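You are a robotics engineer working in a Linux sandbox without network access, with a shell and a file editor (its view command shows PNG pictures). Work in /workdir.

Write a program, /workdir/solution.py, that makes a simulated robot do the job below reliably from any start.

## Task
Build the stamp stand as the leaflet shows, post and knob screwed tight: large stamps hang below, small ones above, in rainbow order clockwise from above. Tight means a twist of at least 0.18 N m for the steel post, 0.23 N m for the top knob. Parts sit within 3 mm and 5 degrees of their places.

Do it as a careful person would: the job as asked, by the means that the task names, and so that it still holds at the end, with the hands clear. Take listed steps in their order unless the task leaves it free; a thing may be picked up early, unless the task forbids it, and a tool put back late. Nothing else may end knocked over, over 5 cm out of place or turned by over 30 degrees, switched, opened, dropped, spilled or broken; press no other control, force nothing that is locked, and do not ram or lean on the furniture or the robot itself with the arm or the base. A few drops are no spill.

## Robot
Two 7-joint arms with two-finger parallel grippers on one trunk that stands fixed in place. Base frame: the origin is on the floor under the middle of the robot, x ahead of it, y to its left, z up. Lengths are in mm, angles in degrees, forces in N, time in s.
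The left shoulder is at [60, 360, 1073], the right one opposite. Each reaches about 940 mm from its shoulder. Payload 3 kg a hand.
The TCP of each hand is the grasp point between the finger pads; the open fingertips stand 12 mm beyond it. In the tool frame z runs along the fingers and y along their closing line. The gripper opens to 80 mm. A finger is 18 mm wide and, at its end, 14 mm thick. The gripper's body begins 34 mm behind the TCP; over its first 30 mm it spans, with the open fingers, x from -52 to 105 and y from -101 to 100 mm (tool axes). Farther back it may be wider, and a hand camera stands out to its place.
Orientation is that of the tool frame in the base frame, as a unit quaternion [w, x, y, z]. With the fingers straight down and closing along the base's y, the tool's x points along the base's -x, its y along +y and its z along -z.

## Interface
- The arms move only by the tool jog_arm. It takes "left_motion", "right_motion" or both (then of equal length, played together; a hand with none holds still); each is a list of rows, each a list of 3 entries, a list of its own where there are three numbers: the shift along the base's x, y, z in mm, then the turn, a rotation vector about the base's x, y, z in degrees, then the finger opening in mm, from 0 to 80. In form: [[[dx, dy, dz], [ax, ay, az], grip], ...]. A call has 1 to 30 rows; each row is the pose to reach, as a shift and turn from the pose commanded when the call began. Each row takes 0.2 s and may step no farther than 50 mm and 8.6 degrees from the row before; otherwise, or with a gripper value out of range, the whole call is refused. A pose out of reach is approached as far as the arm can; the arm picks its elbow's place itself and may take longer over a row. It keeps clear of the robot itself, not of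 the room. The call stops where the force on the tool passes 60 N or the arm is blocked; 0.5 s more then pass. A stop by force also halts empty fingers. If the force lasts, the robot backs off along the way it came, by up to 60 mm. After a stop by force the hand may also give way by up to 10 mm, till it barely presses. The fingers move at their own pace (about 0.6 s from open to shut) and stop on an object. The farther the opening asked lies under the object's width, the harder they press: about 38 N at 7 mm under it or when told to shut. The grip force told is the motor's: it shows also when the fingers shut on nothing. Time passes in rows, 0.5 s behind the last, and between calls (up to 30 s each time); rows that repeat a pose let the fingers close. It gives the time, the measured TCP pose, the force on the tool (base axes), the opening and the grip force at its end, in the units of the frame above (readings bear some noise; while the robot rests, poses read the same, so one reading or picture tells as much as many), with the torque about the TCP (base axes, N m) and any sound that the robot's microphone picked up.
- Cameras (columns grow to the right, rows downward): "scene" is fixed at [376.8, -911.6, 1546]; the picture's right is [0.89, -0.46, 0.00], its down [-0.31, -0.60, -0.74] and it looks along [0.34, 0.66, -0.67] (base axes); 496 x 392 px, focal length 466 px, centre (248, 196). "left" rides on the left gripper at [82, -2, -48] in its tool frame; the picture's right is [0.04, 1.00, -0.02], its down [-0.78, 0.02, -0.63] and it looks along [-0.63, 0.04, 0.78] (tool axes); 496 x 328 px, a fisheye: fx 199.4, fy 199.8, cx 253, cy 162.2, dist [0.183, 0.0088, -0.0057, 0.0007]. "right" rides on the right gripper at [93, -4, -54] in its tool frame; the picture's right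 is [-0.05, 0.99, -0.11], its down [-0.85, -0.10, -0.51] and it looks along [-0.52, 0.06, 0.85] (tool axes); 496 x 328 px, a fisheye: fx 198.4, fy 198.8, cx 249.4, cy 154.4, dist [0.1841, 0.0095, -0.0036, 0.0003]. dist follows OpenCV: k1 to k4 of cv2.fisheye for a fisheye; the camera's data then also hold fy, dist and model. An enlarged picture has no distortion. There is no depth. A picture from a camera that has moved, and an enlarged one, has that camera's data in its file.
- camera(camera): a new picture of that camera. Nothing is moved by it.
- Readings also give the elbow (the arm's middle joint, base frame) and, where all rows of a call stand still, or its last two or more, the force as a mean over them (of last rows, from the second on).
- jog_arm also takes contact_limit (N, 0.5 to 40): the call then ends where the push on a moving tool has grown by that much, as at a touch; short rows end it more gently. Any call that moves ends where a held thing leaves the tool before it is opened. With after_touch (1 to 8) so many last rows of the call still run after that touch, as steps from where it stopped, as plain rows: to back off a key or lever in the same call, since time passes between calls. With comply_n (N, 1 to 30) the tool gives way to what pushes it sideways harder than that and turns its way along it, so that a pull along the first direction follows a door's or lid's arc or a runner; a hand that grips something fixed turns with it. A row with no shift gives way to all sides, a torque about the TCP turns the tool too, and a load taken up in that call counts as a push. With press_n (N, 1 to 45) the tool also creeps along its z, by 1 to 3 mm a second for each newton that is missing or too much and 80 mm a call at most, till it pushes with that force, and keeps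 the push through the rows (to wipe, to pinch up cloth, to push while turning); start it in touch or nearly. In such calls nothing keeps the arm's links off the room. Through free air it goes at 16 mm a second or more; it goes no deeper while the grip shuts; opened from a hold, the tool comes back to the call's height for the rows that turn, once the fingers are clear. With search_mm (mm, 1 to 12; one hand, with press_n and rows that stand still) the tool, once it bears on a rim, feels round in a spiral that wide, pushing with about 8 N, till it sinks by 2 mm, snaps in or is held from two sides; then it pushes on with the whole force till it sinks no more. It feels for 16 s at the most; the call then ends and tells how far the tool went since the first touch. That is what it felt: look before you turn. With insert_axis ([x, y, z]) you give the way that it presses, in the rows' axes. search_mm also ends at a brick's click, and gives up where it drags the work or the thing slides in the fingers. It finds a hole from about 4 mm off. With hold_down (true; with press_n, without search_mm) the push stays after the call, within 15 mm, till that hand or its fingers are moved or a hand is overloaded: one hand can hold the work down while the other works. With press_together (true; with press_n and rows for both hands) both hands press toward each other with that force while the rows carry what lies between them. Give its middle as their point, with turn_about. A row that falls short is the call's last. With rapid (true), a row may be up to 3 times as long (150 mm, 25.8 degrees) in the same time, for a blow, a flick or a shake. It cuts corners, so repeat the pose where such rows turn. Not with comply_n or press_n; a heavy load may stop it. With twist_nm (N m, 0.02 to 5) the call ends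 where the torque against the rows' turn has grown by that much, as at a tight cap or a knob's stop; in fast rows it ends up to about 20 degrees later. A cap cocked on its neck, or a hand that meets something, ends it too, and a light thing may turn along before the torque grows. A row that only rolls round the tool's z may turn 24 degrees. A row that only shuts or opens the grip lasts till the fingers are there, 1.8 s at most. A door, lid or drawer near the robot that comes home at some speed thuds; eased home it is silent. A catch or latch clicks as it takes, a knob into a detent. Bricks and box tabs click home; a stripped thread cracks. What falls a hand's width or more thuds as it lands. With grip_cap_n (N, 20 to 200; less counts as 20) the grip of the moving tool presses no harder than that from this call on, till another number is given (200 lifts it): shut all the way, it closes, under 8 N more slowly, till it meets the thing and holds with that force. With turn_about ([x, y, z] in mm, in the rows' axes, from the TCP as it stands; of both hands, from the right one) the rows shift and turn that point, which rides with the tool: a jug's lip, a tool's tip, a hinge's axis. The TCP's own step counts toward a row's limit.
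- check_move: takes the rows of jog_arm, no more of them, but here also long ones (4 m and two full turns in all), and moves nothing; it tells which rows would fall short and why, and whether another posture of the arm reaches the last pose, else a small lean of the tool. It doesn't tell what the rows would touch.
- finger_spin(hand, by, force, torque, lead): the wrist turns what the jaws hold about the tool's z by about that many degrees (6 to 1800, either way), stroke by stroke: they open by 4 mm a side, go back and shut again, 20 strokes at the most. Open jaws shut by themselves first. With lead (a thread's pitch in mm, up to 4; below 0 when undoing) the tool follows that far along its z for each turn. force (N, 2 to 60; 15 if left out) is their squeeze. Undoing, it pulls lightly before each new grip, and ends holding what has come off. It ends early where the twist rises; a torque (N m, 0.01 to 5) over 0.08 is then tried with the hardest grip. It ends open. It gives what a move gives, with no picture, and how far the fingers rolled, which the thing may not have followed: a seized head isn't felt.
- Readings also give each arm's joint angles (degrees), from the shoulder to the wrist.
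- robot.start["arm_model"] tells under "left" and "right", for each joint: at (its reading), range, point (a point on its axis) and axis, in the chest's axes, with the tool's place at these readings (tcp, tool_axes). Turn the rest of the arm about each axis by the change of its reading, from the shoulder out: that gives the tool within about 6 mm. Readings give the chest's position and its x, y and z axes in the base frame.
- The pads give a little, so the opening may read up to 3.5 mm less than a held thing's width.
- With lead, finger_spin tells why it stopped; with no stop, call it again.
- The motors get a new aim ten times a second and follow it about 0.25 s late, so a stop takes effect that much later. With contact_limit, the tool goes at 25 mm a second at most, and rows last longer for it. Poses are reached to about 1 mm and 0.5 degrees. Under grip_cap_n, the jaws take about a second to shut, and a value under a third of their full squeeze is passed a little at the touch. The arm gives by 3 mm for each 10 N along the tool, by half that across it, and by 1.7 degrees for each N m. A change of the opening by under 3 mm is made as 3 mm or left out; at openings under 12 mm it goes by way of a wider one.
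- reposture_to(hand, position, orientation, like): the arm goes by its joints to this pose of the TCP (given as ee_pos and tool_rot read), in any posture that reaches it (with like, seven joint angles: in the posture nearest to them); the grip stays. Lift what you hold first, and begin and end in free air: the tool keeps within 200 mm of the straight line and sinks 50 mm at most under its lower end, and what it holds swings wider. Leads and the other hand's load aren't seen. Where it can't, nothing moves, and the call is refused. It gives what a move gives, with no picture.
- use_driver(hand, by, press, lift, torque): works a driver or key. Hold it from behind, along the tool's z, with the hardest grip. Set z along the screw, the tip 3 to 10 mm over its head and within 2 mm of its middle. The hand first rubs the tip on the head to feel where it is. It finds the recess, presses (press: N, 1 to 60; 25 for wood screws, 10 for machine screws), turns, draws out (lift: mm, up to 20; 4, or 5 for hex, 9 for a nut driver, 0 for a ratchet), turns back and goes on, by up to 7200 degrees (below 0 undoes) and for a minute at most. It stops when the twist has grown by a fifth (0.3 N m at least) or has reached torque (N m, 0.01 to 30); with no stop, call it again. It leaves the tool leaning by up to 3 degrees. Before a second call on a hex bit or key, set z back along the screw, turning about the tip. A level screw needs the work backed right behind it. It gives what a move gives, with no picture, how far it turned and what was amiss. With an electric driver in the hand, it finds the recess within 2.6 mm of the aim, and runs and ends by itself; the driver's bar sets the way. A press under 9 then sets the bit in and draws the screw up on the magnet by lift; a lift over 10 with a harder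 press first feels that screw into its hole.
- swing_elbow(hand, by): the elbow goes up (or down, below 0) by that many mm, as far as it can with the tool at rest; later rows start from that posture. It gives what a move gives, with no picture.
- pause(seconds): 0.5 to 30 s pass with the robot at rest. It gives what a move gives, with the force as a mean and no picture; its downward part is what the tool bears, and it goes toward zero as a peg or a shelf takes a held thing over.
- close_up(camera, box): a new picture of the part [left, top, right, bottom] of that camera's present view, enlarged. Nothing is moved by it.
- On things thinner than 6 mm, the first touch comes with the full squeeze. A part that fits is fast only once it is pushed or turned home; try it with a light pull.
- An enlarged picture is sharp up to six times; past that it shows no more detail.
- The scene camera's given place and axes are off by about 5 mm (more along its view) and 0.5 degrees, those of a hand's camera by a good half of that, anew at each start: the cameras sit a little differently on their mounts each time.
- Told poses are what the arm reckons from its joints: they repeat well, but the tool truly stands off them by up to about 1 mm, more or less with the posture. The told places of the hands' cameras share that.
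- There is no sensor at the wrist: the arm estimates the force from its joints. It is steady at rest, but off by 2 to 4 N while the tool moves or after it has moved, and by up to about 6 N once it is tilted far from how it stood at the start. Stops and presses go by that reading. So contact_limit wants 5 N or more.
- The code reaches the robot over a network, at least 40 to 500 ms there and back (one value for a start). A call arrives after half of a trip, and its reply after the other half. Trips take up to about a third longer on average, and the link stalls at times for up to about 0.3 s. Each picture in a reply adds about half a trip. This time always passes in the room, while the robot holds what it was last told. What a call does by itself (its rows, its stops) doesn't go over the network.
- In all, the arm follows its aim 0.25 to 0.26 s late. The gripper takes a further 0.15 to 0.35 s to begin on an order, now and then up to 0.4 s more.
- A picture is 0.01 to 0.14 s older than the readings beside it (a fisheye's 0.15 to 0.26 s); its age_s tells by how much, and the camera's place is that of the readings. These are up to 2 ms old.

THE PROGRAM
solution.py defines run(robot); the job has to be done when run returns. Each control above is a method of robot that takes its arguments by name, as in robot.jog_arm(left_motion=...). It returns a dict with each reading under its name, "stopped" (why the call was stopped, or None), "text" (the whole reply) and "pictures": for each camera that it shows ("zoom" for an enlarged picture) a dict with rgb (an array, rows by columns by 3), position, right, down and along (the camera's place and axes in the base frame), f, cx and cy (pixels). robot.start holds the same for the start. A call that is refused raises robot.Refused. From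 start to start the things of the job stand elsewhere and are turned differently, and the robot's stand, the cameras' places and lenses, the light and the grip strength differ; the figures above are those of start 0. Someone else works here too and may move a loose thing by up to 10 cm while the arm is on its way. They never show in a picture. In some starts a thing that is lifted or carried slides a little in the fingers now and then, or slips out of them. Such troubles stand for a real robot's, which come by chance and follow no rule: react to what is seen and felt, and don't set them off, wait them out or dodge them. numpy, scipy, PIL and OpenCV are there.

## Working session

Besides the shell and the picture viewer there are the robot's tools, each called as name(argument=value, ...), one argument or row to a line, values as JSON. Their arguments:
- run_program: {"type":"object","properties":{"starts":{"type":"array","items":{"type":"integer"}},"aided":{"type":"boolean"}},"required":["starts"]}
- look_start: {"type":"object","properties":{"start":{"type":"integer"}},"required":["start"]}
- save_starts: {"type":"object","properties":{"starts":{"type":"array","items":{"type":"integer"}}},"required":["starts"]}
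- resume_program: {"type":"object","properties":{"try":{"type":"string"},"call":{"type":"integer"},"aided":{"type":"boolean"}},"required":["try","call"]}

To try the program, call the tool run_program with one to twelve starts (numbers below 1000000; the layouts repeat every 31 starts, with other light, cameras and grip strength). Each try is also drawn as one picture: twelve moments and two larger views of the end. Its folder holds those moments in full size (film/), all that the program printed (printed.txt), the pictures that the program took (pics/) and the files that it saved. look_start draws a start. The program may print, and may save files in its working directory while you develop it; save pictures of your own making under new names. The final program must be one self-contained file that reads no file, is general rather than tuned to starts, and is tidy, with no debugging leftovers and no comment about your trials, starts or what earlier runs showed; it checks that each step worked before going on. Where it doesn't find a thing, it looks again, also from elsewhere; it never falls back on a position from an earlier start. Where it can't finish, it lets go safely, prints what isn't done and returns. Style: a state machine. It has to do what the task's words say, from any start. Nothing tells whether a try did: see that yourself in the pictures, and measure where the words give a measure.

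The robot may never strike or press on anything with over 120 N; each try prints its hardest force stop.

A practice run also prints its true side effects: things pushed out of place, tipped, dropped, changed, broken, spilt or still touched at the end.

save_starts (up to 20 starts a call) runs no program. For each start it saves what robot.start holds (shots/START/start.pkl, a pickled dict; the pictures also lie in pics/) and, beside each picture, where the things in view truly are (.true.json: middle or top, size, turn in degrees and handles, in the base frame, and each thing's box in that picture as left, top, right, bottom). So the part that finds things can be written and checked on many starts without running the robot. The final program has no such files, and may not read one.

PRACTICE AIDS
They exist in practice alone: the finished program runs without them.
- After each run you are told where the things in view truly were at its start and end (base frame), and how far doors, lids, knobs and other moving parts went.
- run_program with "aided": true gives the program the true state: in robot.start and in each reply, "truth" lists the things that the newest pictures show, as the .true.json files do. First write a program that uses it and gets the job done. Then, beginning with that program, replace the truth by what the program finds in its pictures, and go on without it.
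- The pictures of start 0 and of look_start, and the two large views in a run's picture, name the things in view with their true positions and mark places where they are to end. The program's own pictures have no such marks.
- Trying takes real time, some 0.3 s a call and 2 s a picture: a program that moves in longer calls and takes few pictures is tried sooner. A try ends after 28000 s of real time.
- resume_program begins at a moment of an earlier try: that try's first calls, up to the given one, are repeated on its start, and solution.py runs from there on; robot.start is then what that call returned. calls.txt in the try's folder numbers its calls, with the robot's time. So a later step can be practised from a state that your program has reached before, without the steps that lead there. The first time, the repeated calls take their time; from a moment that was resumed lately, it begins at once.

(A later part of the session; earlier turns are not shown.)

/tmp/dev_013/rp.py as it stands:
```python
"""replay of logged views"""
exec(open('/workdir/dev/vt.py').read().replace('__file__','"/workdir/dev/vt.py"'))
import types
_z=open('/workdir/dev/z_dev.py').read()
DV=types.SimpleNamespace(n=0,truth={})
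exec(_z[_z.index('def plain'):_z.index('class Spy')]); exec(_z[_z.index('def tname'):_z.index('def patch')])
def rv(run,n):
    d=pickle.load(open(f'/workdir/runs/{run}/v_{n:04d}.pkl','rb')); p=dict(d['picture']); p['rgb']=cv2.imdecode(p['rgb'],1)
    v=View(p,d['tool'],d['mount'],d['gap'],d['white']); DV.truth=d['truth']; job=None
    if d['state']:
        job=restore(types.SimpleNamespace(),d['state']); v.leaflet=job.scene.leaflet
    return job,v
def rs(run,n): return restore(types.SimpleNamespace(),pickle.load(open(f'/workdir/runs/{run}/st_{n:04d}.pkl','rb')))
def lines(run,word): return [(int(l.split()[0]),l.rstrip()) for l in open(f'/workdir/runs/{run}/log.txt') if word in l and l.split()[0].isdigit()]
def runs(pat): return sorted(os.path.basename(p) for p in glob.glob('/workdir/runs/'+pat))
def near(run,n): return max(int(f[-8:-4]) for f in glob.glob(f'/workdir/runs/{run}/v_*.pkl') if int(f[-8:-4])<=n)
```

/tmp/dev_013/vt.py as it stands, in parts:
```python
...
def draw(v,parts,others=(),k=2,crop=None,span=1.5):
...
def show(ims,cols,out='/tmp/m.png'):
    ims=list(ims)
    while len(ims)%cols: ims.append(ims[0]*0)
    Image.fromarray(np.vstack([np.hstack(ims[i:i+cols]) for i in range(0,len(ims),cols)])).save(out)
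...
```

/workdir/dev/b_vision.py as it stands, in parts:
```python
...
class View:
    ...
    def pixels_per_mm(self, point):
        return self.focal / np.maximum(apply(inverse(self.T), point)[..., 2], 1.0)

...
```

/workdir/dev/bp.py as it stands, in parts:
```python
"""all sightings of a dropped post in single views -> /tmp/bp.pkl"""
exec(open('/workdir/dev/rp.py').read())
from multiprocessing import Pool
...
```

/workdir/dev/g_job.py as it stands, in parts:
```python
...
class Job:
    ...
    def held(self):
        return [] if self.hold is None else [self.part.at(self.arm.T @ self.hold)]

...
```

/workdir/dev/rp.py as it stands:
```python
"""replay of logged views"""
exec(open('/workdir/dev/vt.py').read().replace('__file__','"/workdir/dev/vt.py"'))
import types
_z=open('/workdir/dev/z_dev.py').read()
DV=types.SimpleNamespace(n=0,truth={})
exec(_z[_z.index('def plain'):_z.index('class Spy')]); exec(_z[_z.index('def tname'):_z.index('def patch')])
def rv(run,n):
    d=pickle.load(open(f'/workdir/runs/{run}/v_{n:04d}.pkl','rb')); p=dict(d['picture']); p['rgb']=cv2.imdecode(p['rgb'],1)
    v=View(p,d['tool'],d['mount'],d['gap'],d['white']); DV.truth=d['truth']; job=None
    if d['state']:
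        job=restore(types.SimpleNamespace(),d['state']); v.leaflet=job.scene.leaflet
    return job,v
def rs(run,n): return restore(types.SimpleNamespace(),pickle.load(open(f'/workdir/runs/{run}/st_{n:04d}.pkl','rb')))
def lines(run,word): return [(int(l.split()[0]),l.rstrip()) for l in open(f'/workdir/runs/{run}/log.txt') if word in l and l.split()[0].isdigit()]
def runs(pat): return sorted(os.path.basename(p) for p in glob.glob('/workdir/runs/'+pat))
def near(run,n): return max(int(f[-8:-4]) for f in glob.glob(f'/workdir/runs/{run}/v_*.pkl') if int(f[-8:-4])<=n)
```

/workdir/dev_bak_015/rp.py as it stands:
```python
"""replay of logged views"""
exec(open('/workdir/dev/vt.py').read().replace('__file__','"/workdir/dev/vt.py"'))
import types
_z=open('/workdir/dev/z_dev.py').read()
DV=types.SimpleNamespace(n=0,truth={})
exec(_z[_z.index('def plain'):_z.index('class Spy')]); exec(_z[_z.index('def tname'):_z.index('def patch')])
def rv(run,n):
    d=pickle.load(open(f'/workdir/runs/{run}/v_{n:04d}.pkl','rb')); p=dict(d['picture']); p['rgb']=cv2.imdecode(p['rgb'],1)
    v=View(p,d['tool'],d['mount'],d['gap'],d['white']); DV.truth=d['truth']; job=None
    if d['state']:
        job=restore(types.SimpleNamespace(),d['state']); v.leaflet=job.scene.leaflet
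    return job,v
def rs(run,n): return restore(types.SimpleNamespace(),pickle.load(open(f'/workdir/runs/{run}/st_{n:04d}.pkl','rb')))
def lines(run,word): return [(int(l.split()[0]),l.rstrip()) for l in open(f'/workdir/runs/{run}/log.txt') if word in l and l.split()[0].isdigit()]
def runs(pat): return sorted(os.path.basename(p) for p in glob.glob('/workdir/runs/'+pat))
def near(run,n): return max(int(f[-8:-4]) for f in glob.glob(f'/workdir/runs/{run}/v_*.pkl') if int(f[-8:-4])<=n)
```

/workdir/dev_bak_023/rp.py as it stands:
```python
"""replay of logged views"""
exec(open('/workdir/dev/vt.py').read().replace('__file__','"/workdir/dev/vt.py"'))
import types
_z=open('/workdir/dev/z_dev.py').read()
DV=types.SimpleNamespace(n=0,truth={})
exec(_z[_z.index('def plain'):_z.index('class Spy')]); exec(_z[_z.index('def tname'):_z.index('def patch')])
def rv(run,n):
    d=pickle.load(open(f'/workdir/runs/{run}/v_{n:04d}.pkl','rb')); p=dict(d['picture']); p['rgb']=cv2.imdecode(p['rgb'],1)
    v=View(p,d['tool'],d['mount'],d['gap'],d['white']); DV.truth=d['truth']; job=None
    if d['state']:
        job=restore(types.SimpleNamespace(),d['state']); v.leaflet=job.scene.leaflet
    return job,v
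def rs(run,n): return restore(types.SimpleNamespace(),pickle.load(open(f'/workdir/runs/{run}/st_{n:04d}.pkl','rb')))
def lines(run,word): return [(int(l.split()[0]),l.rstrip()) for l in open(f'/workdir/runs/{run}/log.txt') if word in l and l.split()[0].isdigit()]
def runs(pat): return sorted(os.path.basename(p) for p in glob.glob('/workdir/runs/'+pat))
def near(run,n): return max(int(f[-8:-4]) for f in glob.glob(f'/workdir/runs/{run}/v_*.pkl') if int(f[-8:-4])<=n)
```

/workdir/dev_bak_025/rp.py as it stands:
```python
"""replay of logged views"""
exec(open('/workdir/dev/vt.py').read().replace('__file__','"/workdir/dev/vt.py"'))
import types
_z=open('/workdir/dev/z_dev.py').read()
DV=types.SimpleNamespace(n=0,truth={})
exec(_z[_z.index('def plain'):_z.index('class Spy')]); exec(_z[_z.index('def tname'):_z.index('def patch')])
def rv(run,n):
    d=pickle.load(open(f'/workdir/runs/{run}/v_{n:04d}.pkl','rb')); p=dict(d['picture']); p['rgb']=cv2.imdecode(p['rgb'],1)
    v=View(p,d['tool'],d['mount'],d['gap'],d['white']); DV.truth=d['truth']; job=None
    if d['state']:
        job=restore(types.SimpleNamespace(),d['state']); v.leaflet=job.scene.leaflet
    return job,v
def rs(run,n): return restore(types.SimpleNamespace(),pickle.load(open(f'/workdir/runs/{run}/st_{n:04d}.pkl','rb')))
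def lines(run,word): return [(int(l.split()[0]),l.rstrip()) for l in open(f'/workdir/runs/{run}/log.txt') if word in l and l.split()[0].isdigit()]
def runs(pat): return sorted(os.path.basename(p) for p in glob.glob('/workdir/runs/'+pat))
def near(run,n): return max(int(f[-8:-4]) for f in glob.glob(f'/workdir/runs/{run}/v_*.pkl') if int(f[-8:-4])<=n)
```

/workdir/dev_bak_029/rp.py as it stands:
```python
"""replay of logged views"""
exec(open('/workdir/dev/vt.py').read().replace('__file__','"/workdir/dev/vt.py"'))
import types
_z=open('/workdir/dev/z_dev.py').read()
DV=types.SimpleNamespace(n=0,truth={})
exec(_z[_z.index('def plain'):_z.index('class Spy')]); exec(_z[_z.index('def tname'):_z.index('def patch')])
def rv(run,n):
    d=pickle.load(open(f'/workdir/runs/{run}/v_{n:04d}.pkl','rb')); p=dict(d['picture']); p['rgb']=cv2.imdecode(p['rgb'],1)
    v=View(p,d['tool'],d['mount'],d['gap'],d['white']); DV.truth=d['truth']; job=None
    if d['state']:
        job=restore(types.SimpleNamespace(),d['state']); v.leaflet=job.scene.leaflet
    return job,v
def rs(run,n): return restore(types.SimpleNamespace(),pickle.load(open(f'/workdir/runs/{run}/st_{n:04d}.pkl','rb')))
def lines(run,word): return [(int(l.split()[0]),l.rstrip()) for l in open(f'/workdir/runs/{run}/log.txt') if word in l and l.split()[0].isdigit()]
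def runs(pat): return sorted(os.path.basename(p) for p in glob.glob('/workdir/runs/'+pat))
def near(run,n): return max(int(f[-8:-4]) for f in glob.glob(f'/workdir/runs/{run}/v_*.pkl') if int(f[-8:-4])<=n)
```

run_program(
  starts=[125,130,131,138,133,135,136,139],
  aided=true,
)

```text
start 125: the program ran to its end; ended at 1258 s after 612 calls; force stops 0; side effects: none; picture: runs/031_start125/film.png
truly, at the start (base frame, mm): stamp stand foot middle [610.0, -168.0, 798.0], turned -122.0 degrees; large slotted disc middle [517.0, 55.0, 749.0], turned -77.0 degrees; large red stamp middle [480.0, -417.0, 778.0], turned 72.0 degrees; large orange stamp middle [771.0, -421.0, 778.0], turned -112.0 degrees; large yellow stamp middle [467.0, -234.0, 778.0], turned 45.0 degrees; large green stamp middle [787.0, -512.0, 778.0], turned 14.0 degrees; large blue stamp middle [669.0, -384.0, 778.0], turned -89.0 degrees; large purple stamp middle [602.0, -305.0, 778.0], turned -128.0 degrees; small slotted disc middle [535.0, -589.0, 749.0], turned -159.0 degrees; small red stamp middle [707.0, -571.0, 778.0], turned 144.0 degrees; small orange stamp middle [436.0, -68.0, 778.0], turned -120.0 degrees; small yellow stamp middle [618.0, -443.0, 778.0], turned 119.0 degrees; small green stamp middle [601.0, -389.0, 778.0], turned -156.0 degrees; small blue stamp middle [442.0, -350.0, 778.0], turned 109.0 degrees; small purple stamp middle [512.0, -299.0, 778.0], turned -160.0 degrees; steel post middle [658.0, 59.0, 810.0], turned -132.0 degrees
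truly, at the end (base frame, mm): stamp stand foot middle [548.0, -115.0, 798.0], turned -124.0 degrees; large slotted disc middle [548.0, -115.0, 834.0], turned -97.0 degrees; large red stamp middle [612.0, -122.0, 816.0], turned -103.0 degrees; large orange stamp middle [573.0, -173.0, 816.0], turned -19.0 degrees; large yellow stamp middle [509.0, -166.0, 816.0], turned 38.0 degrees; large green stamp middle [483.0, -107.0, 815.0], turned 19.0 degrees; large blue stamp middle [523.0, -55.0, 815.0], turned -107.0 degrees; large purple stamp middle [586.0, -63.0, 815.0], turned -122.0 degrees; small slotted disc middle [547.0, -115.0, 936.0], turned -96.0 degrees; small red stamp middle [707.0, -571.0, 778.0], turned 144.0 degrees; small orange stamp middle [436.0, -68.0, 778.0], turned -120.0 degrees; small yellow stamp middle [579.0, -526.0, 753.0], turned 156.0 degrees; small green stamp middle [497.0, -110.0, 917.0], turned -149.0 degrees; small blue stamp middle [442.0, -350.0, 778.0], turned 109.0 degrees; small purple stamp middle [512.0, -299.0, 778.0], turned -160.0 degrees; steel post middle [548.0, -115.0, 900.0], turned -132.0 degrees

start 130: the program ran to its end; ended at 1182 s after 623 calls; force stops 0; side effects: none; picture: runs/031_start130/film.png
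truly, at the start (base frame, mm): stamp stand foot middle [710.0, -58.0, 804.0], turned -93.0 degrees; large slotted disc middle [597.0, 144.0, 757.0], turned -89.0 degrees; large red stamp middle [761.0, -241.0, 785.0], turned -68.0 degrees; large orange stamp middle [938.0, -293.0, 785.0], turned -135.0 degrees; large yellow stamp middle [693.0, -217.0, 785.0], turned -59.0 degrees; large green stamp middle [706.0, -274.0, 785.0], turned 173.0 degrees; large blue stamp middle [824.0, -243.0, 785.0], turned -82.0 degrees; large purple stamp middle [683.0, -376.0, 785.0], turned 130.0 degrees; small slotted disc middle [707.0, -531.0, 757.0], turned 35.0 degrees; small red stamp middle [873.0, -330.0, 785.0], turned -101.0 degrees; small orange stamp middle [609.0, -22.0, 785.0], turned -159.0 degrees; small yellow stamp middle [774.0, -361.0, 785.0], turned 64.0 degrees; small green stamp middle [734.0, 92.0, 785.0], turned 51.0 degrees; small blue stamp middle [582.0, -212.0, 785.0], turned 115.0 degrees; small purple stamp middle [580.0, -101.0, 785.0], turned 39.0 degrees; steel post middle [736.0, 208.0, 816.0], turned 91.0 degrees
truly, at the end (base frame, mm): stamp stand foot middle [710.0, -58.0, 804.0], turned -93.0 degrees; large slotted disc middle [710.0, -58.0, 839.0], turned -101.0 degrees; large red stamp middle [761.0, -241.0, 785.0], turned -68.0 degrees; large orange stamp middle [938.0, -293.0, 785.0], turned -135.0 degrees; large yellow stamp middle [693.0, -217.0, 785.0], turned -59.0 degrees; large green stamp middle [706.0, -274.0, 785.0], turned 173.0 degrees; large blue stamp middle [824.0, -243.0, 785.0], turned -82.0 degrees; large purple stamp middle [683.0, -376.0, 785.0], turned 130.0 degrees; small slotted disc middle [707.0, -531.0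, 757.0], turned 35.0 degrees; small red stamp middle [873.0, -330.0, 785.0], turned -101.0 degrees; small orange stamp middle [609.0, -22.0, 785.0], turned -159.0 degrees; small yellow stamp middle [774.0, -361.0, 785.0], turned 64.0 degrees; small green stamp middle [768.0, 23.0, 761.0], turned 63.0 degrees; small blue stamp middle [582.0, -212.0, 785.0], turned 115.0 degrees; small purple stamp middle [580.0, -101.0, 785.0], turned 39.0 degrees; steel post middle [715.0, 19.0, 762.0], turned 75.0 degrees
Not found: the post.
Not done: the small disc isn't on the stand; the large yellow stamp isn't on the stand; the large orange stamp isn't on the stand; the large red stamp isn't on the stand; the large green stamp isn't on the stand; the large purple stamp isn't on the stand; the large blue stamp isn't on the stand; the small orange stamp isn't on the stand; the small yellow stamp isn't on the stand; the small red stamp isn't on the stand; the small blue stamp isn't on the stand; the small purple stamp isn't on the stand; the knob isn't on the stand; the small green stamp isn't on the stand; the post isn't on the stand.

start 131: the simulator could not run this start; take another

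start 138: the program ran to its end; ended at 1111 s after 637 calls; force stops 0; side effects: none; picture: runs/031_start138/film.png
truly, at the start (base frame, mm): stamp stand foot middle [635.0, -51.0, 803.0], turned -67.0 degrees; large slotted disc middle [469.0, 134.0, 758.0], turned 179.0 degrees; large red stamp middle [542.0, -259.0, 785.0], turned -81.0 degrees; large orange stamp middle [848.0, -293.0, 785.0], turned 2.0 degrees; large yellow stamp middle [674.0, -191.0, 785.0], turned -176.0 degrees; large green stamp middle [562.0, -318.0, 785.0], turned -90.0 degrees; large blue stamp middle [466.0, -151.0, 785.0], turned -63.0 degrees; large purple stamp middle [689.0, -321.0, 785.0], turned -122.0 degrees; small slotted disc middle [694.0, -481.0, 758.0], turned -66.0 degrees; small red stamp middle [743.0, -272.0, 785.0], turned -85.0 degrees; small orange stamp middle [594.0, -488.0, 785.0], turned 104.0 degrees; small yellow stamp middle [617.0, -349.0, 785.0], turned 103.0 degrees; small green stamp middle [932.0, -327.0, 785.0], turned 110.0 degrees; small blue stamp middle [517.0, -378.0, 785.0], turned -130.0 degrees; small purple stamp middle [535.0, -195.0, 785.0], turned 26.0 degrees; steel post middle [591.0, 168.0, 815.0], turned -6.0 degrees
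truly, at the end (base frame, mm): stamp stand foot middle [623.0, 7.0, 803.0], turned 114.0 degrees; large slotted disc middle [622.0, 7.0, 837.0], turned -8.0 degrees; large red stamp middle [575.0, 43.0, 819.0], turned 98.0 degrees; large orange stamp middle [630.0, 67.0, 819.0], turned -179.0 degrees; large yellow stamp middle [678.0, 30.0, 819.0], turned -25.0 degrees; large green stamp middle [670.0, -28.0, 819.0], turned 53.0 degrees; large blue stamp middle [614.0, -51.0, 819.0], turned 116.0 degrees; large purple stamp middle [566.0, -15.0, 819.0], turned -101.0 degrees; small slotted disc middle [623.0, 7.0, 931.0], turned -7.0 degrees; small red stamp middle [743.0, -272.0, 785.0], turned -85.0 degrees; small orange stamp middle [594.0, -488.0, 785.0], turned 104.0 degrees; small yellow stamp middle [617.0, -349.0, 785.0], turned 103.0 degrees; small green stamp middle [932.0, -327.0, 785.0], turned 110.0 degrees; small blue stamp middle [517.0, -378.0, 785.0], turned -130.0 degrees; small purple stamp middle [579.0, -11.0, 914.0], turned 38.0 degrees; steel post middle [623.0, 7.0, 897.0], turned 6.0 degrees

start 133: the program ran to its end; ended at 1172 s after 785 calls; force stops 0; side effects: stamp knob was dropped, not set down; picture: runs/031_start133/film.png
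truly, at the start (base frame, mm): stamp stand foot middle [636.0, -96.0, 794.0], turned -74.0 degrees; large slotted disc middle [526.0, 79.0, 749.0], turned -90.0 degrees; large red stamp middle [803.0, -452.0, 776.0], turned 140.0 degrees; large orange stamp middle [545.0, -339.0, 776.0], turned 175.0 degrees; large yellow stamp middle [669.0, -342.0, 776.0], turned 42.0 degrees; large green stamp middle [683.0, -452.0, 776.0], turned -5.0 degrees; large blue stamp middle [646.0, -203.0, 776.0], turned -170.0 degrees; large purple stamp middle [497.0, -173.0, 776.0], turned 40.0 degrees; small slotted disc middle [726.0, -573.0, 749.0], turned -121.0 degrees; small red stamp middle [586.0, -264.0, 776.0], turned 112.0 degrees; small orange stamp middle [850.0, -372.0, 776.0], turned -95.0 degrees; small yellow stamp middle [597.0, -195.0, 776.0], turned -46.0 degrees; small green stamp middle [613.0, -381.0, 776.0], turned 108.0 degrees; small blue stamp middle [556.0, -468.0, 776.0], turned 2.0 degrees; small purple stamp middle [502.0, -235.0, 776.0], turned 132.0 degrees; steel post middle [657.0, 113.0, 806.0], turned -149.0 degrees
truly, at the end (base frame, mm): stamp stand foot middle [638.0, -96.0, 794.0], turned 164.0 degrees; large slotted disc middle [638.0, -96.0, 828.0], turned 129.0 degrees; large red stamp middle [593.0, -134.0, 811.0], turned 179.0 degrees; large orange stamp middle [582.0, -76.0, 811.0], turned 138.0 degrees; large yellow stamp middle [629.0, -36.0, 811.0], turned -113.0 degrees; large green stamp middle [683.0, -58.0, 811.0], turned -170.0 degrees; large blue stamp middle [692.0, -117.0, 811.0], turned -106.0 degrees; large purple stamp middle [647.0, -155.0, 811.0], turned -112.0 degrees; small slotted disc middle [638.0, -96.0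, 922.0], turned -52.0 degrees; small red stamp middle [586.0, -264.0, 776.0], turned 112.0 degrees; small orange stamp middle [850.0, -372.0, 776.0], turned -95.0 degrees; small yellow stamp middle [597.0, -195.0, 776.0], turned -46.0 degrees; small green stamp middle [613.0, -381.0, 776.0], turned 108.0 degrees; small blue stamp middle [556.0, -468.0, 776.0], turned 2.0 degrees; small purple stamp middle [502.0, -235.0, 776.0], turned 132.0 degrees; steel post middle [638.0, -96.0, 888.0], turned -136.0 degrees
Giving up: the fingers didn't close on the knob.
Not done: the small orange stamp isn't on the stand; the small yellow stamp isn't on the stand; the small green stamp isn't on the stand; the small purple stamp isn't on the stand; the small blue stamp isn't on the stand; the small red stamp isn't on the stand; the knob isn't tight.

start 135: the program ran to its end; ended at 1026 s after 551 calls; force stops 0; side effects: none; picture: runs/031_start135/film.png
truly, at the start (base frame, mm): stamp stand foot middle [722.0, -104.0, 814.0], turned -85.0 degrees; large slotted disc middle [607.0, 98.0, 767.0], turned -29.0 degrees; large red stamp middle [748.0, -450.0, 795.0], turned 110.0 degrees; large orange stamp middle [638.0, -232.0, 795.0], turned -158.0 degrees; large yellow stamp middle [778.0, -255.0, 795.0], turned 10.0 degrees; large green stamp middle [887.0, -381.0, 795.0], turned -112.0 degrees; large blue stamp middle [786.0, -340.0, 795.0], turned 125.0 degrees; large purple stamp middle [626.0, -337.0, 795.0], turned 124.0 degrees; small slotted disc middle [831.0, -556.0, 767.0], turned -13.0 degrees; small red stamp middle [844.0, -197.0, 795.0], turned 116.0 degrees; small orange stamp middle [693.0, -293.0, 795.0], turned 142.0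 degrees; small yellow stamp middle [735.0, -368.0, 795.0], turned -6.0 degrees; small green stamp middle [951.0, -400.0, 795.0], turned 125.0 degrees; small blue stamp middle [854.0, -234.0, 795.0], turned 14.0 degrees; small purple stamp middle [599.0, -103.0, 795.0], turned 169.0 degrees; steel post middle [760.0, 188.0, 826.0], turned -169.0 degrees
truly, at the end (base frame, mm): stamp stand foot middle [724.0, -102.0, 814.0], turned 94.0 degrees; large slotted disc middle [724.0, -103.0, 850.0], turned 133.0 degrees; large red stamp middle [665.0, -86.0, 832.0], turned 33.0 degrees; large orange stamp middle [710.0, -44.0, 832.0], turned 66.0 degrees; large yellow stamp middle [769.0, -61.0, 832.0], turned 138.0 degrees; large green stamp middle [783.0, -120.0, 832.0], turned 75.0 degrees; large blue stamp middle [738.0, -163.0, 832.0], turned -83.0 degrees; large purple stamp middle [678.0, -146.0, 832.0], turned 144.0 degrees; small slotted disc middle [725.0, -103.0, 948.0], turned 11.0 degrees; small red stamp middle [707.0, -228.0, 795.0], turned -64.0 degrees; small orange stamp middle [693.0, -293.0, 795.0], turned 142.0 degrees; small yellow stamp middle [735.0, -368.0, 795.0], turned -6.0 degrees; small green stamp middle [951.0, -400.0, 795.0], turned 125.0 degrees; small blue stamp middle [854.0, -234.0, 795.0], turned 14.0 degrees; small purple stamp middle [688.0, -135.0, 930.0], turned 175.0 degrees; steel post middle [724.0, -102.0, 913.0], turned 67.0 degrees

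start 136: the program ran to its end; ended at 2542 s after 1280 calls; force stops 0; side effects: stamp knob on the floor; picture: runs/031_start136/film.png
truly, at the start (base frame, mm): stamp stand foot middle [559.0, -168.0, 804.0], turned 166.0 degrees; large slotted disc middle [479.0, 46.0, 759.0], turned -72.0 degrees; large red stamp middle [550.0, -309.0, 785.0], turned -54.0 degrees; large orange stamp middle [630.0, -414.0, 785.0], turned 77.0 degrees; large yellow stamp middle [626.0, -322.0, 785.0], turned 29.0 degrees; large green stamp middle [445.0, -373.0, 785.0], turned 79.0 degrees; large blue stamp middle [426.0, -126.0, 785.0], turned 60.0 degrees; large purple stamp middle [724.0, -440.0, 785.0], turned 11.0 degrees; small slotted disc middle [700.0, -639.0, 759.0], turned -52.0 degrees; small red stamp middle [425.0, -209.0, 785.0], turned 175.0 degrees; small orange stamp middle [432.0, -298.0, 785.0], turned -10.0 degrees; small yellow stamp middle [519.0, -535.0, 785.0], turned -171.0 degrees; small green stamp middle [442.0, -252.0, 785.0], turned 90.0 degrees; small blue stamp middle [544.0, -445.0, 785.0], turned -171.0 degrees; small purple stamp middle [547.0, -377.0, 785.0], turned -124.0 degrees; steel post middle [608.0, 57.0, 815.0], turned 56.0 degrees
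truly, at the end (base frame, mm): stamp stand foot middle [491.0, -20.0, 804.0], turned 84.0 degrees; large slotted disc middle [491.0, -20.0, 837.0], turned -155.0 degrees; large red stamp middle [517.0, -73.0, 820.0], turned -57.0 degrees; large orange stamp middle [457.0, -69.0, 820.0], turned 25.0 degrees; large yellow stamp middle [433.0, -14.0, 820.0], turned 12.0 degrees; large green stamp middle [465.0, 34.0, 820.0], turned 2.0 degrees; large blue stamp middle [526.0, 28.0, 820.0], turned -42.0 degrees; large purple stamp middle [551.0, -24.0, 820.0], turned 31.0 degrees; small slotted disc middle [491.0, -19.0, 931.0], turned 25.0 degrees; small red stamp middle [425.0, -209.0, 785.0], turned 175.0 degrees; small orange stamp middle [432.0, -298.0, 785.0], turned -10.0 degrees; small yellow stamp middle [519.0, -535.0, 785.0], turned -171.0 degrees; small green stamp middle [442.0, -252.0, 785.0], turned 90.0 degrees; small blue stamp middle [544.0, -445.0, 785.0], turned -171.0 degrees; small purple stamp middle [547.0, -377.0, 785.0], turned -124.0 degrees; steel post middle [491.0, -20.0, 898.0], turned -12.0 degrees
Not found: the knob.

start 139: the program ran to its end; ended at 1573 s after 742 calls; force stops 0; side effects: none; picture: runs/031_start139/film.png
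truly, at the start (base frame, mm): stamp stand foot middle [709.0, -42.0, 805.0], turned -82.0 degrees; large slotted disc middle [608.0, 174.0, 758.0], turned -86.0 degrees; large red stamp middle [707.0, -377.0, 786.0], turned -55.0 degrees; large orange stamp middle [641.0, -297.0, 786.0], turned -95.0 degrees; large yellow stamp middle [593.0, -52.0, 786.0], turned -129.0 degrees; large green stamp middle [834.0, -306.0, 786.0], turned -102.0 degrees; large blue stamp middle [801.0, -220.0, 786.0], turned -96.0 degrees; large purple stamp middle [746.0, -224.0, 786.0], turned -95.0 degrees; small slotted disc middle [819.0, -507.0, 758.0], turned 30.0 degrees; small red stamp middle [881.0, -255.0, 786.0], turned -64.0 degrees; small orange stamp middle [612.0, -99.0, 786.0], turned -25.0 degrees; small yellow stamp middle [625.0, -184.0, 786.0], turned -175.0 degrees; small green stamp middle [582.0, 18.0, 786.0], turned 125.0 degrees; small blue stamp middle [725.0, -149.0, 786.0], turned 152.0 degrees; small purple stamp middle [719.0, -312.0, 786.0], turned 104.0 degrees; steel post middle [747.0, 177.0, 817.0], turned 147.0 degrees
truly, at the end (base frame, mm): stamp stand foot middle [774.0, -129.0, 805.0], turned 96.0 degrees; large slotted disc middle [773.0, -128.0, 840.0], turned 65.0 degrees; large red stamp middle [718.0, -102.0, 822.0], turned -33.0 degrees; large orange stamp middle [769.0, -67.0, 822.0], turned -156.0 degrees; large yellow stamp middle [822.0, -92.0, 822.0], turned 15.0 degrees; large green stamp middle [829.0, -153.0, 822.0], turned 66.0 degrees; large blue stamp middle [779.0, -189.0, 822.0], turned -169.0 degrees; large purple stamp middle [724.0, -163.0, 822.0], turned -132.0 degrees; small slotted disc middle [773.0, -128.0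, 937.0], turned 64.0 degrees; small red stamp middle [881.0, -255.0, 786.0], turned -64.0 degrees; small orange stamp middle [612.0, -99.0, 786.0], turned -25.0 degrees; small yellow stamp middle [625.0, -184.0, 786.0], turned -175.0 degrees; small green stamp middle [582.0, 18.0, 786.0], turned 125.0 degrees; small blue stamp middle [685.0, -155.0, 786.0], turned 161.0 degrees; small purple stamp middle [734.0, -154.0, 919.0], turned 127.0 degrees; steel post middle [774.0, -129.0, 902.0], turned -171.0 degrees
```

```bash
cd /workdir/dev && ./tr '031*' | cut -c1-600; ls ../runs/031_start131 | grep -v 'pkl' ; tail -3 ../runs/031_start131/log.txt | cut -c1-200; du -sh ../runs; df -h /workdir | tail -1
```

```text
== 031_start125  612 1258 END cpu 59
SEARCH post: 117 | right hand lost its hold: 230 423 | SEARCH Lorange: 233 | SEARCH knob: 399 426 | SET_DOWN knob: 474 | search_mm: 508 | 
== 031_start130  623 1181 END cpu 229
SEARCH post: 115 | post cant be gripped: 355 361 367 373 375 | SEARCH Ldisc: 377 | 
== 031_start131  918 1785 FOUND knob 0.00 True [1049.3 -186.9 773.7] [-0.9 0.4 0. ] 
SEARCH post: 115 579 792 | SET_DOWN knob: 139 | SET_DOWN post: 164 | search_mm: 195 | MOVE_STAND Lpurple: 357 | ADJUST Lorange: 411 | ADJUST Lpurple: 426 | SEARCH knob: 484 | MOVE_STAND Sdisc: 554 769 | 
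== 031_start133  785 1172 END cpu 79
search_mm: 96 409 | SEARCH post: 118 | ADJUST Lyellow: 216 | SEARCH Lgreen: 254 | SEARCH Lblue: 286 | MOVE_STAND Lred: 332 | knob cant be gripped: 419 445 451 | SEARCH Sdisc: 421 | SET_DOWN knob: 465 518 | SEARCH knob: 492 | fingers didnt close on knob: 570 583 596 609 622 635 648 661 674 687 | 
== 031_start135  551 1025 END cpu 34
SET_DOWN Sred: 83 | SEARCH post: 139 | MOVE_STAND Lpurple: 333 | SEARCH knob: 432 | search_mm: 461 | 
== 031_start136 1280 2542 END cpu 653
SEARCH post: 119 609 725 900 | MOVE_STAND Ldisc: 135 | SET_DOWN post: 169 | ADJUST Lgreen: 313 | MOVE_STAND Lyellow: 391 | ADJUST Lorange: 444 | SEARCH knob: 504 | MOVE_STAND Sdisc: 587 633 702 802 877 | things have moved near Sred: 660 829 | SEARCH Sred: 662 831 | knob cant be gripped: 700 | 
== 031_start138  637 1111 END cpu 40
SET_DOWN knob: 84 497 | SEARCH post: 140 | MOVE_STAND Lpurple: 331 | ADJUST Lorange: 385 415 | ADJUST Lyellow: 400 | SEARCH knob: 473 | search_mm: 530 | 
== 031_start139  742 1572 END cpu 133
foot isnt where it was: 22 | SET_DOWN Sblue: 105 | SEARCH post: 161 208 | MOVE_STAND Ldisc: 177 | things have moved near post: 206 | SET_DOWN post: 232 | MOVE_STAND Lred: 364 | ADJUST Lyellow: 482 482 482 | SEARCH knob: 527 603 | things have moved near knob: 601 | 
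log.txt
pics
printed.txt
solution.py
 918  1785   stand small disc True 0.96 el 0.43 moved [0.4 0.4 0.2] 0.0 err [ 0.4 -0.4  0.5] tilt 0 yaw 44.0 dyaw -0.2
 918  1785   LOST knob 0.72 True [542.8  21.3 773.7] [ 0.5 -0.9  0. ] 
 918  1785   FOUND knob 0.00 True [1049.3 -186.9  773.7] [-0.9  0.4  0. ] 
13G	../runs
/dev/vda        252G   15G   68G  18% /
```

```bash
cd /workdir/dev && cat ../runs/031_start131/printed.txt | tail -3; du -sh ../runs/031_start131 ../runs/031_start136 ../runs/025_start69; ls ../runs/031_start131/pics | wc -l;  ls ../runs/031_start136/pics | wc -l; ls -l --time-style=full-iso ../runs/031_start131/{log.txt,solution.py} ../runs/031_start136/log.txt; W=170 ./lg 031_start133 414 584 | grep -v ' stand \|CHOOSE\|DELIVER\| placed\|RECOVER\|plan turn' | sed 's/ q \[.*\]//' | head -50
```

```text
187M	../runs/031_start131
237M	../runs/031_start136
94M	../runs/025_start69
392
534
-rw-r--r-- 1 agent agent  81381 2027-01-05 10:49:01.546814911 +0000 ../runs/031_start131/log.txt
-rw-r--r-- 1 agent agent 128951 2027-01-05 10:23:56.212368865 +0000 ../runs/031_start131/solution.py
-rw-r--r-- 1 agent agent 115352 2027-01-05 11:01:13.614845789 +0000 ../runs/031_start136/log.txt
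 419 700 LOST small red stamp 0.16 False [ 587.7 -260.5 741.8] [0. 0. 1.] err [1.7 3.5 0.2] tilt 0 yaw 112.0
 419 700 TROUBLE Trouble("the knob cant be gripped")
 421 702 SEARCH small disc right
 425 707 FOUND small red stamp 0.68 True [ 584. -263.4 741.8] [0. 0. 1.] err [-2. 0.6 0.2] tilt 0 yaw 112.0
 433 714 confirmed small red stamp True err [-1.7 -1.7 0.2] tilt 0 yaw 112.0
 445 733 TROUBLE Trouble("the knob cant be gripped")
 451 748 TROUBLE Trouble("the knob cant be gripped")
 453 750 FETCH knob right
 465 771 SET_DOWN knob left
 469 776 hold knob 0.92 tcp shift [-0.1 0.3 -0.7] rot [ 0. -1.1 0. ] 
 469 776 way [array([560.4,85.5,803.1]),array([560.4,85.5,763.1])]
 471 780 ! l 5 (cl 5) [561,85.4,764] F [0,-1.6,1.4] Mz 0.14 gap 28.9 61.4 stopped in row 4: force
 476 786 FETCH knob left
 486 799 DEVDROP knob
 489 803 LOST knob 0.97 False [565.1 83. 869.2] [ 0. -0. 1.] 
 492 806 FOUND knob 0.24 True [599.1 -79.1 756.8] [-1. -0. 0.] 
 492 806 SEARCH knob left
 504 823 LOST knob 0.94 True [599.1 -79.1 756.8] [-1. -0. 0.] 
 504 823 FOUND knob 0.00 False [507.7 17.9 769.4] [ 0. -0. -1.] 
 504 823 confirmed knob True 
 504 823 FETCH knob left
 518 851 hold knob 0.90 tcp shift [-2.2 -0.3 1.4] rot [0. 0.2 0. ] 
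 518 851 SET_DOWN knob right
 522 857 hold knob 0.85 tcp shift [-0. -0.1 -0. ] rot [-0. 0.2 -0. ] 
 522 857 way [array([511.4,68.8,800.9]),array([511.4,68.8,760.9])]
 524 862 ! r 5 (cl 5) [512.3,69,759.8] F [-1.1,1.8,0.9] Mz -0.06 gap 28.9 61.0 stopped in row 5: force; the 
 529 867 FETCH knob right
 544 893 hold knob 0.66 tcp shift [-11.1 -1.3 10.4] rot [ 0. -9.1 -0. ] 
 544 893 MOUNT knob left
 548 900 hold knob 0.20 tcp shift [ 0.8 -0.7 0.7] rot [ -0. -13.1 -0. ] 
 548 900 way None
 548 900 MOUNT knob left
 552 904 hold knob 0.25 tcp shift [-0.9 0.1 0. ] rot [-0. 5.3 -0. ] 
 552 904 way None
 552 904 MOUNT knob left
 556 907 hold knob 0.28 tcp shift [ 0.6 -0.1 0. ] rot [-0. -4.2 0. ] 
 556 907 way [array([628.1,-83.5,978.8]),array([628.1,-83.5,949.4])]
 558 911 ! l 9 (cl 6) [628.1,-84.2,956.1] F [-1.7,0.6,0.3] Mz 0.2 gap 28.9 60.7 stopped in row 7: force
 558 911 SCREW knob left
 559 912 ! l 1 [628.2,-84.1,956.2] F [-2.5,0.3,1.3] Mz 0.22 gap 32.7 0.0 heard: thud
 561 916 SCREW knob left
 570 928 TROUBLE Trouble("the fingers didnt close on the knob")
 574 933 SCREW knob left
 583 942 TROUBLE Trouble("the fingers didnt close on the knob")
```

```bash
cd /workdir/dev && W=150 ./lg 031_start133 529 548 a | grep -v ' stand \|CHOOSE\|DELIVER\| placed\|RECOVER' | sed 's/ q \[.*\]//'; cat > cv.py <<'E'
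"""cv.py RUN kind ppm n... : crops round a part as believed"""
exec(open('/workdir/dev/rp.py').read())
ims=[]; run,kind,ppm=sys.argv[1],sys.argv[2],float(sys.argv[3])
for n in map(int,sys.argv[4:]):
    n=near(run,n); job,v=rv(run,n); sc=job.scene; p=[p for p in job.held()+sc.known+sc.missing+[job.part] if kind in str(p)][0]; k=min(4,ppm/v.pixels_per_mm(p.centre))
    im=draw(v,[p],k=float(k),crop=280).copy()
    cv2.putText(im,'%d'%n,(2,12),0,0.42,(255,0,0),1); ims.append(im)
show(ims,min(4,len(ims)))
E
python3 cv.py 031_start133 knob 2.5 529 537 540 544 548 552 556 568
```

```text
 529 867 plan turn 0 (knob,left,-48,70,(12.4)) cpu 0.1
 529 867 FETCH knob right
 531 872 . r 17 [399.3,-500.1,1115] F [-0.1,0.7,0] Mz -0.07 gap 40.8 0.0 
 532 878 . r 0 (hand,right) (position,[399.3,-500.1,1115]) (orientation,[0,0,1,0]) (like,[-22.444634361764926,-38,0,145,0,72,-22.444634361764926]) [39
 534 881 . l 14 [556.4,104.1,798.9] F [-2.1,-0.4,2.1] Mz 0.03 gap 43.2 0.0 
 537 885 . l 8 (cl 10) [536.3,87.1,774.9] F [-1.4,0,0.6] Mz -0.02 gap 43.2 0.1 
 540 888 . l 5 (cl 10) [522.2,76.5,757.8] F [2.1,1.3,2.3] Mz -0.01 gap 43.2 0.0 
 541 890 . l 1 [522.5,76.3,757.9] F [1.2,1.7,1.4] Mz 0.0 gap 28.9 60.8 
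 542 892 . l 7 [557.6,104.8,798.5] F [-2.1,0.5,-1.9] Mz 0.0 gap 28.9 61.2 
 544 893 hold knob 0.66 tcp shift [-11.1 -1.3 10.4] rot [ 0. -9.1 -0. ] 
 544 893 MOUNT knob left
 546 899 . l 24 [628,-84.4,978.3] F [-0.5,-1,0.8] Mz 0.25 gap 28.9 61.0 
 548 900 hold knob 0.20 tcp shift [ 0.8 -0.7 0.7] rot [ -0. -13.1 -0. ] 
 548 900 way None
 548 900 MOUNT knob left
```

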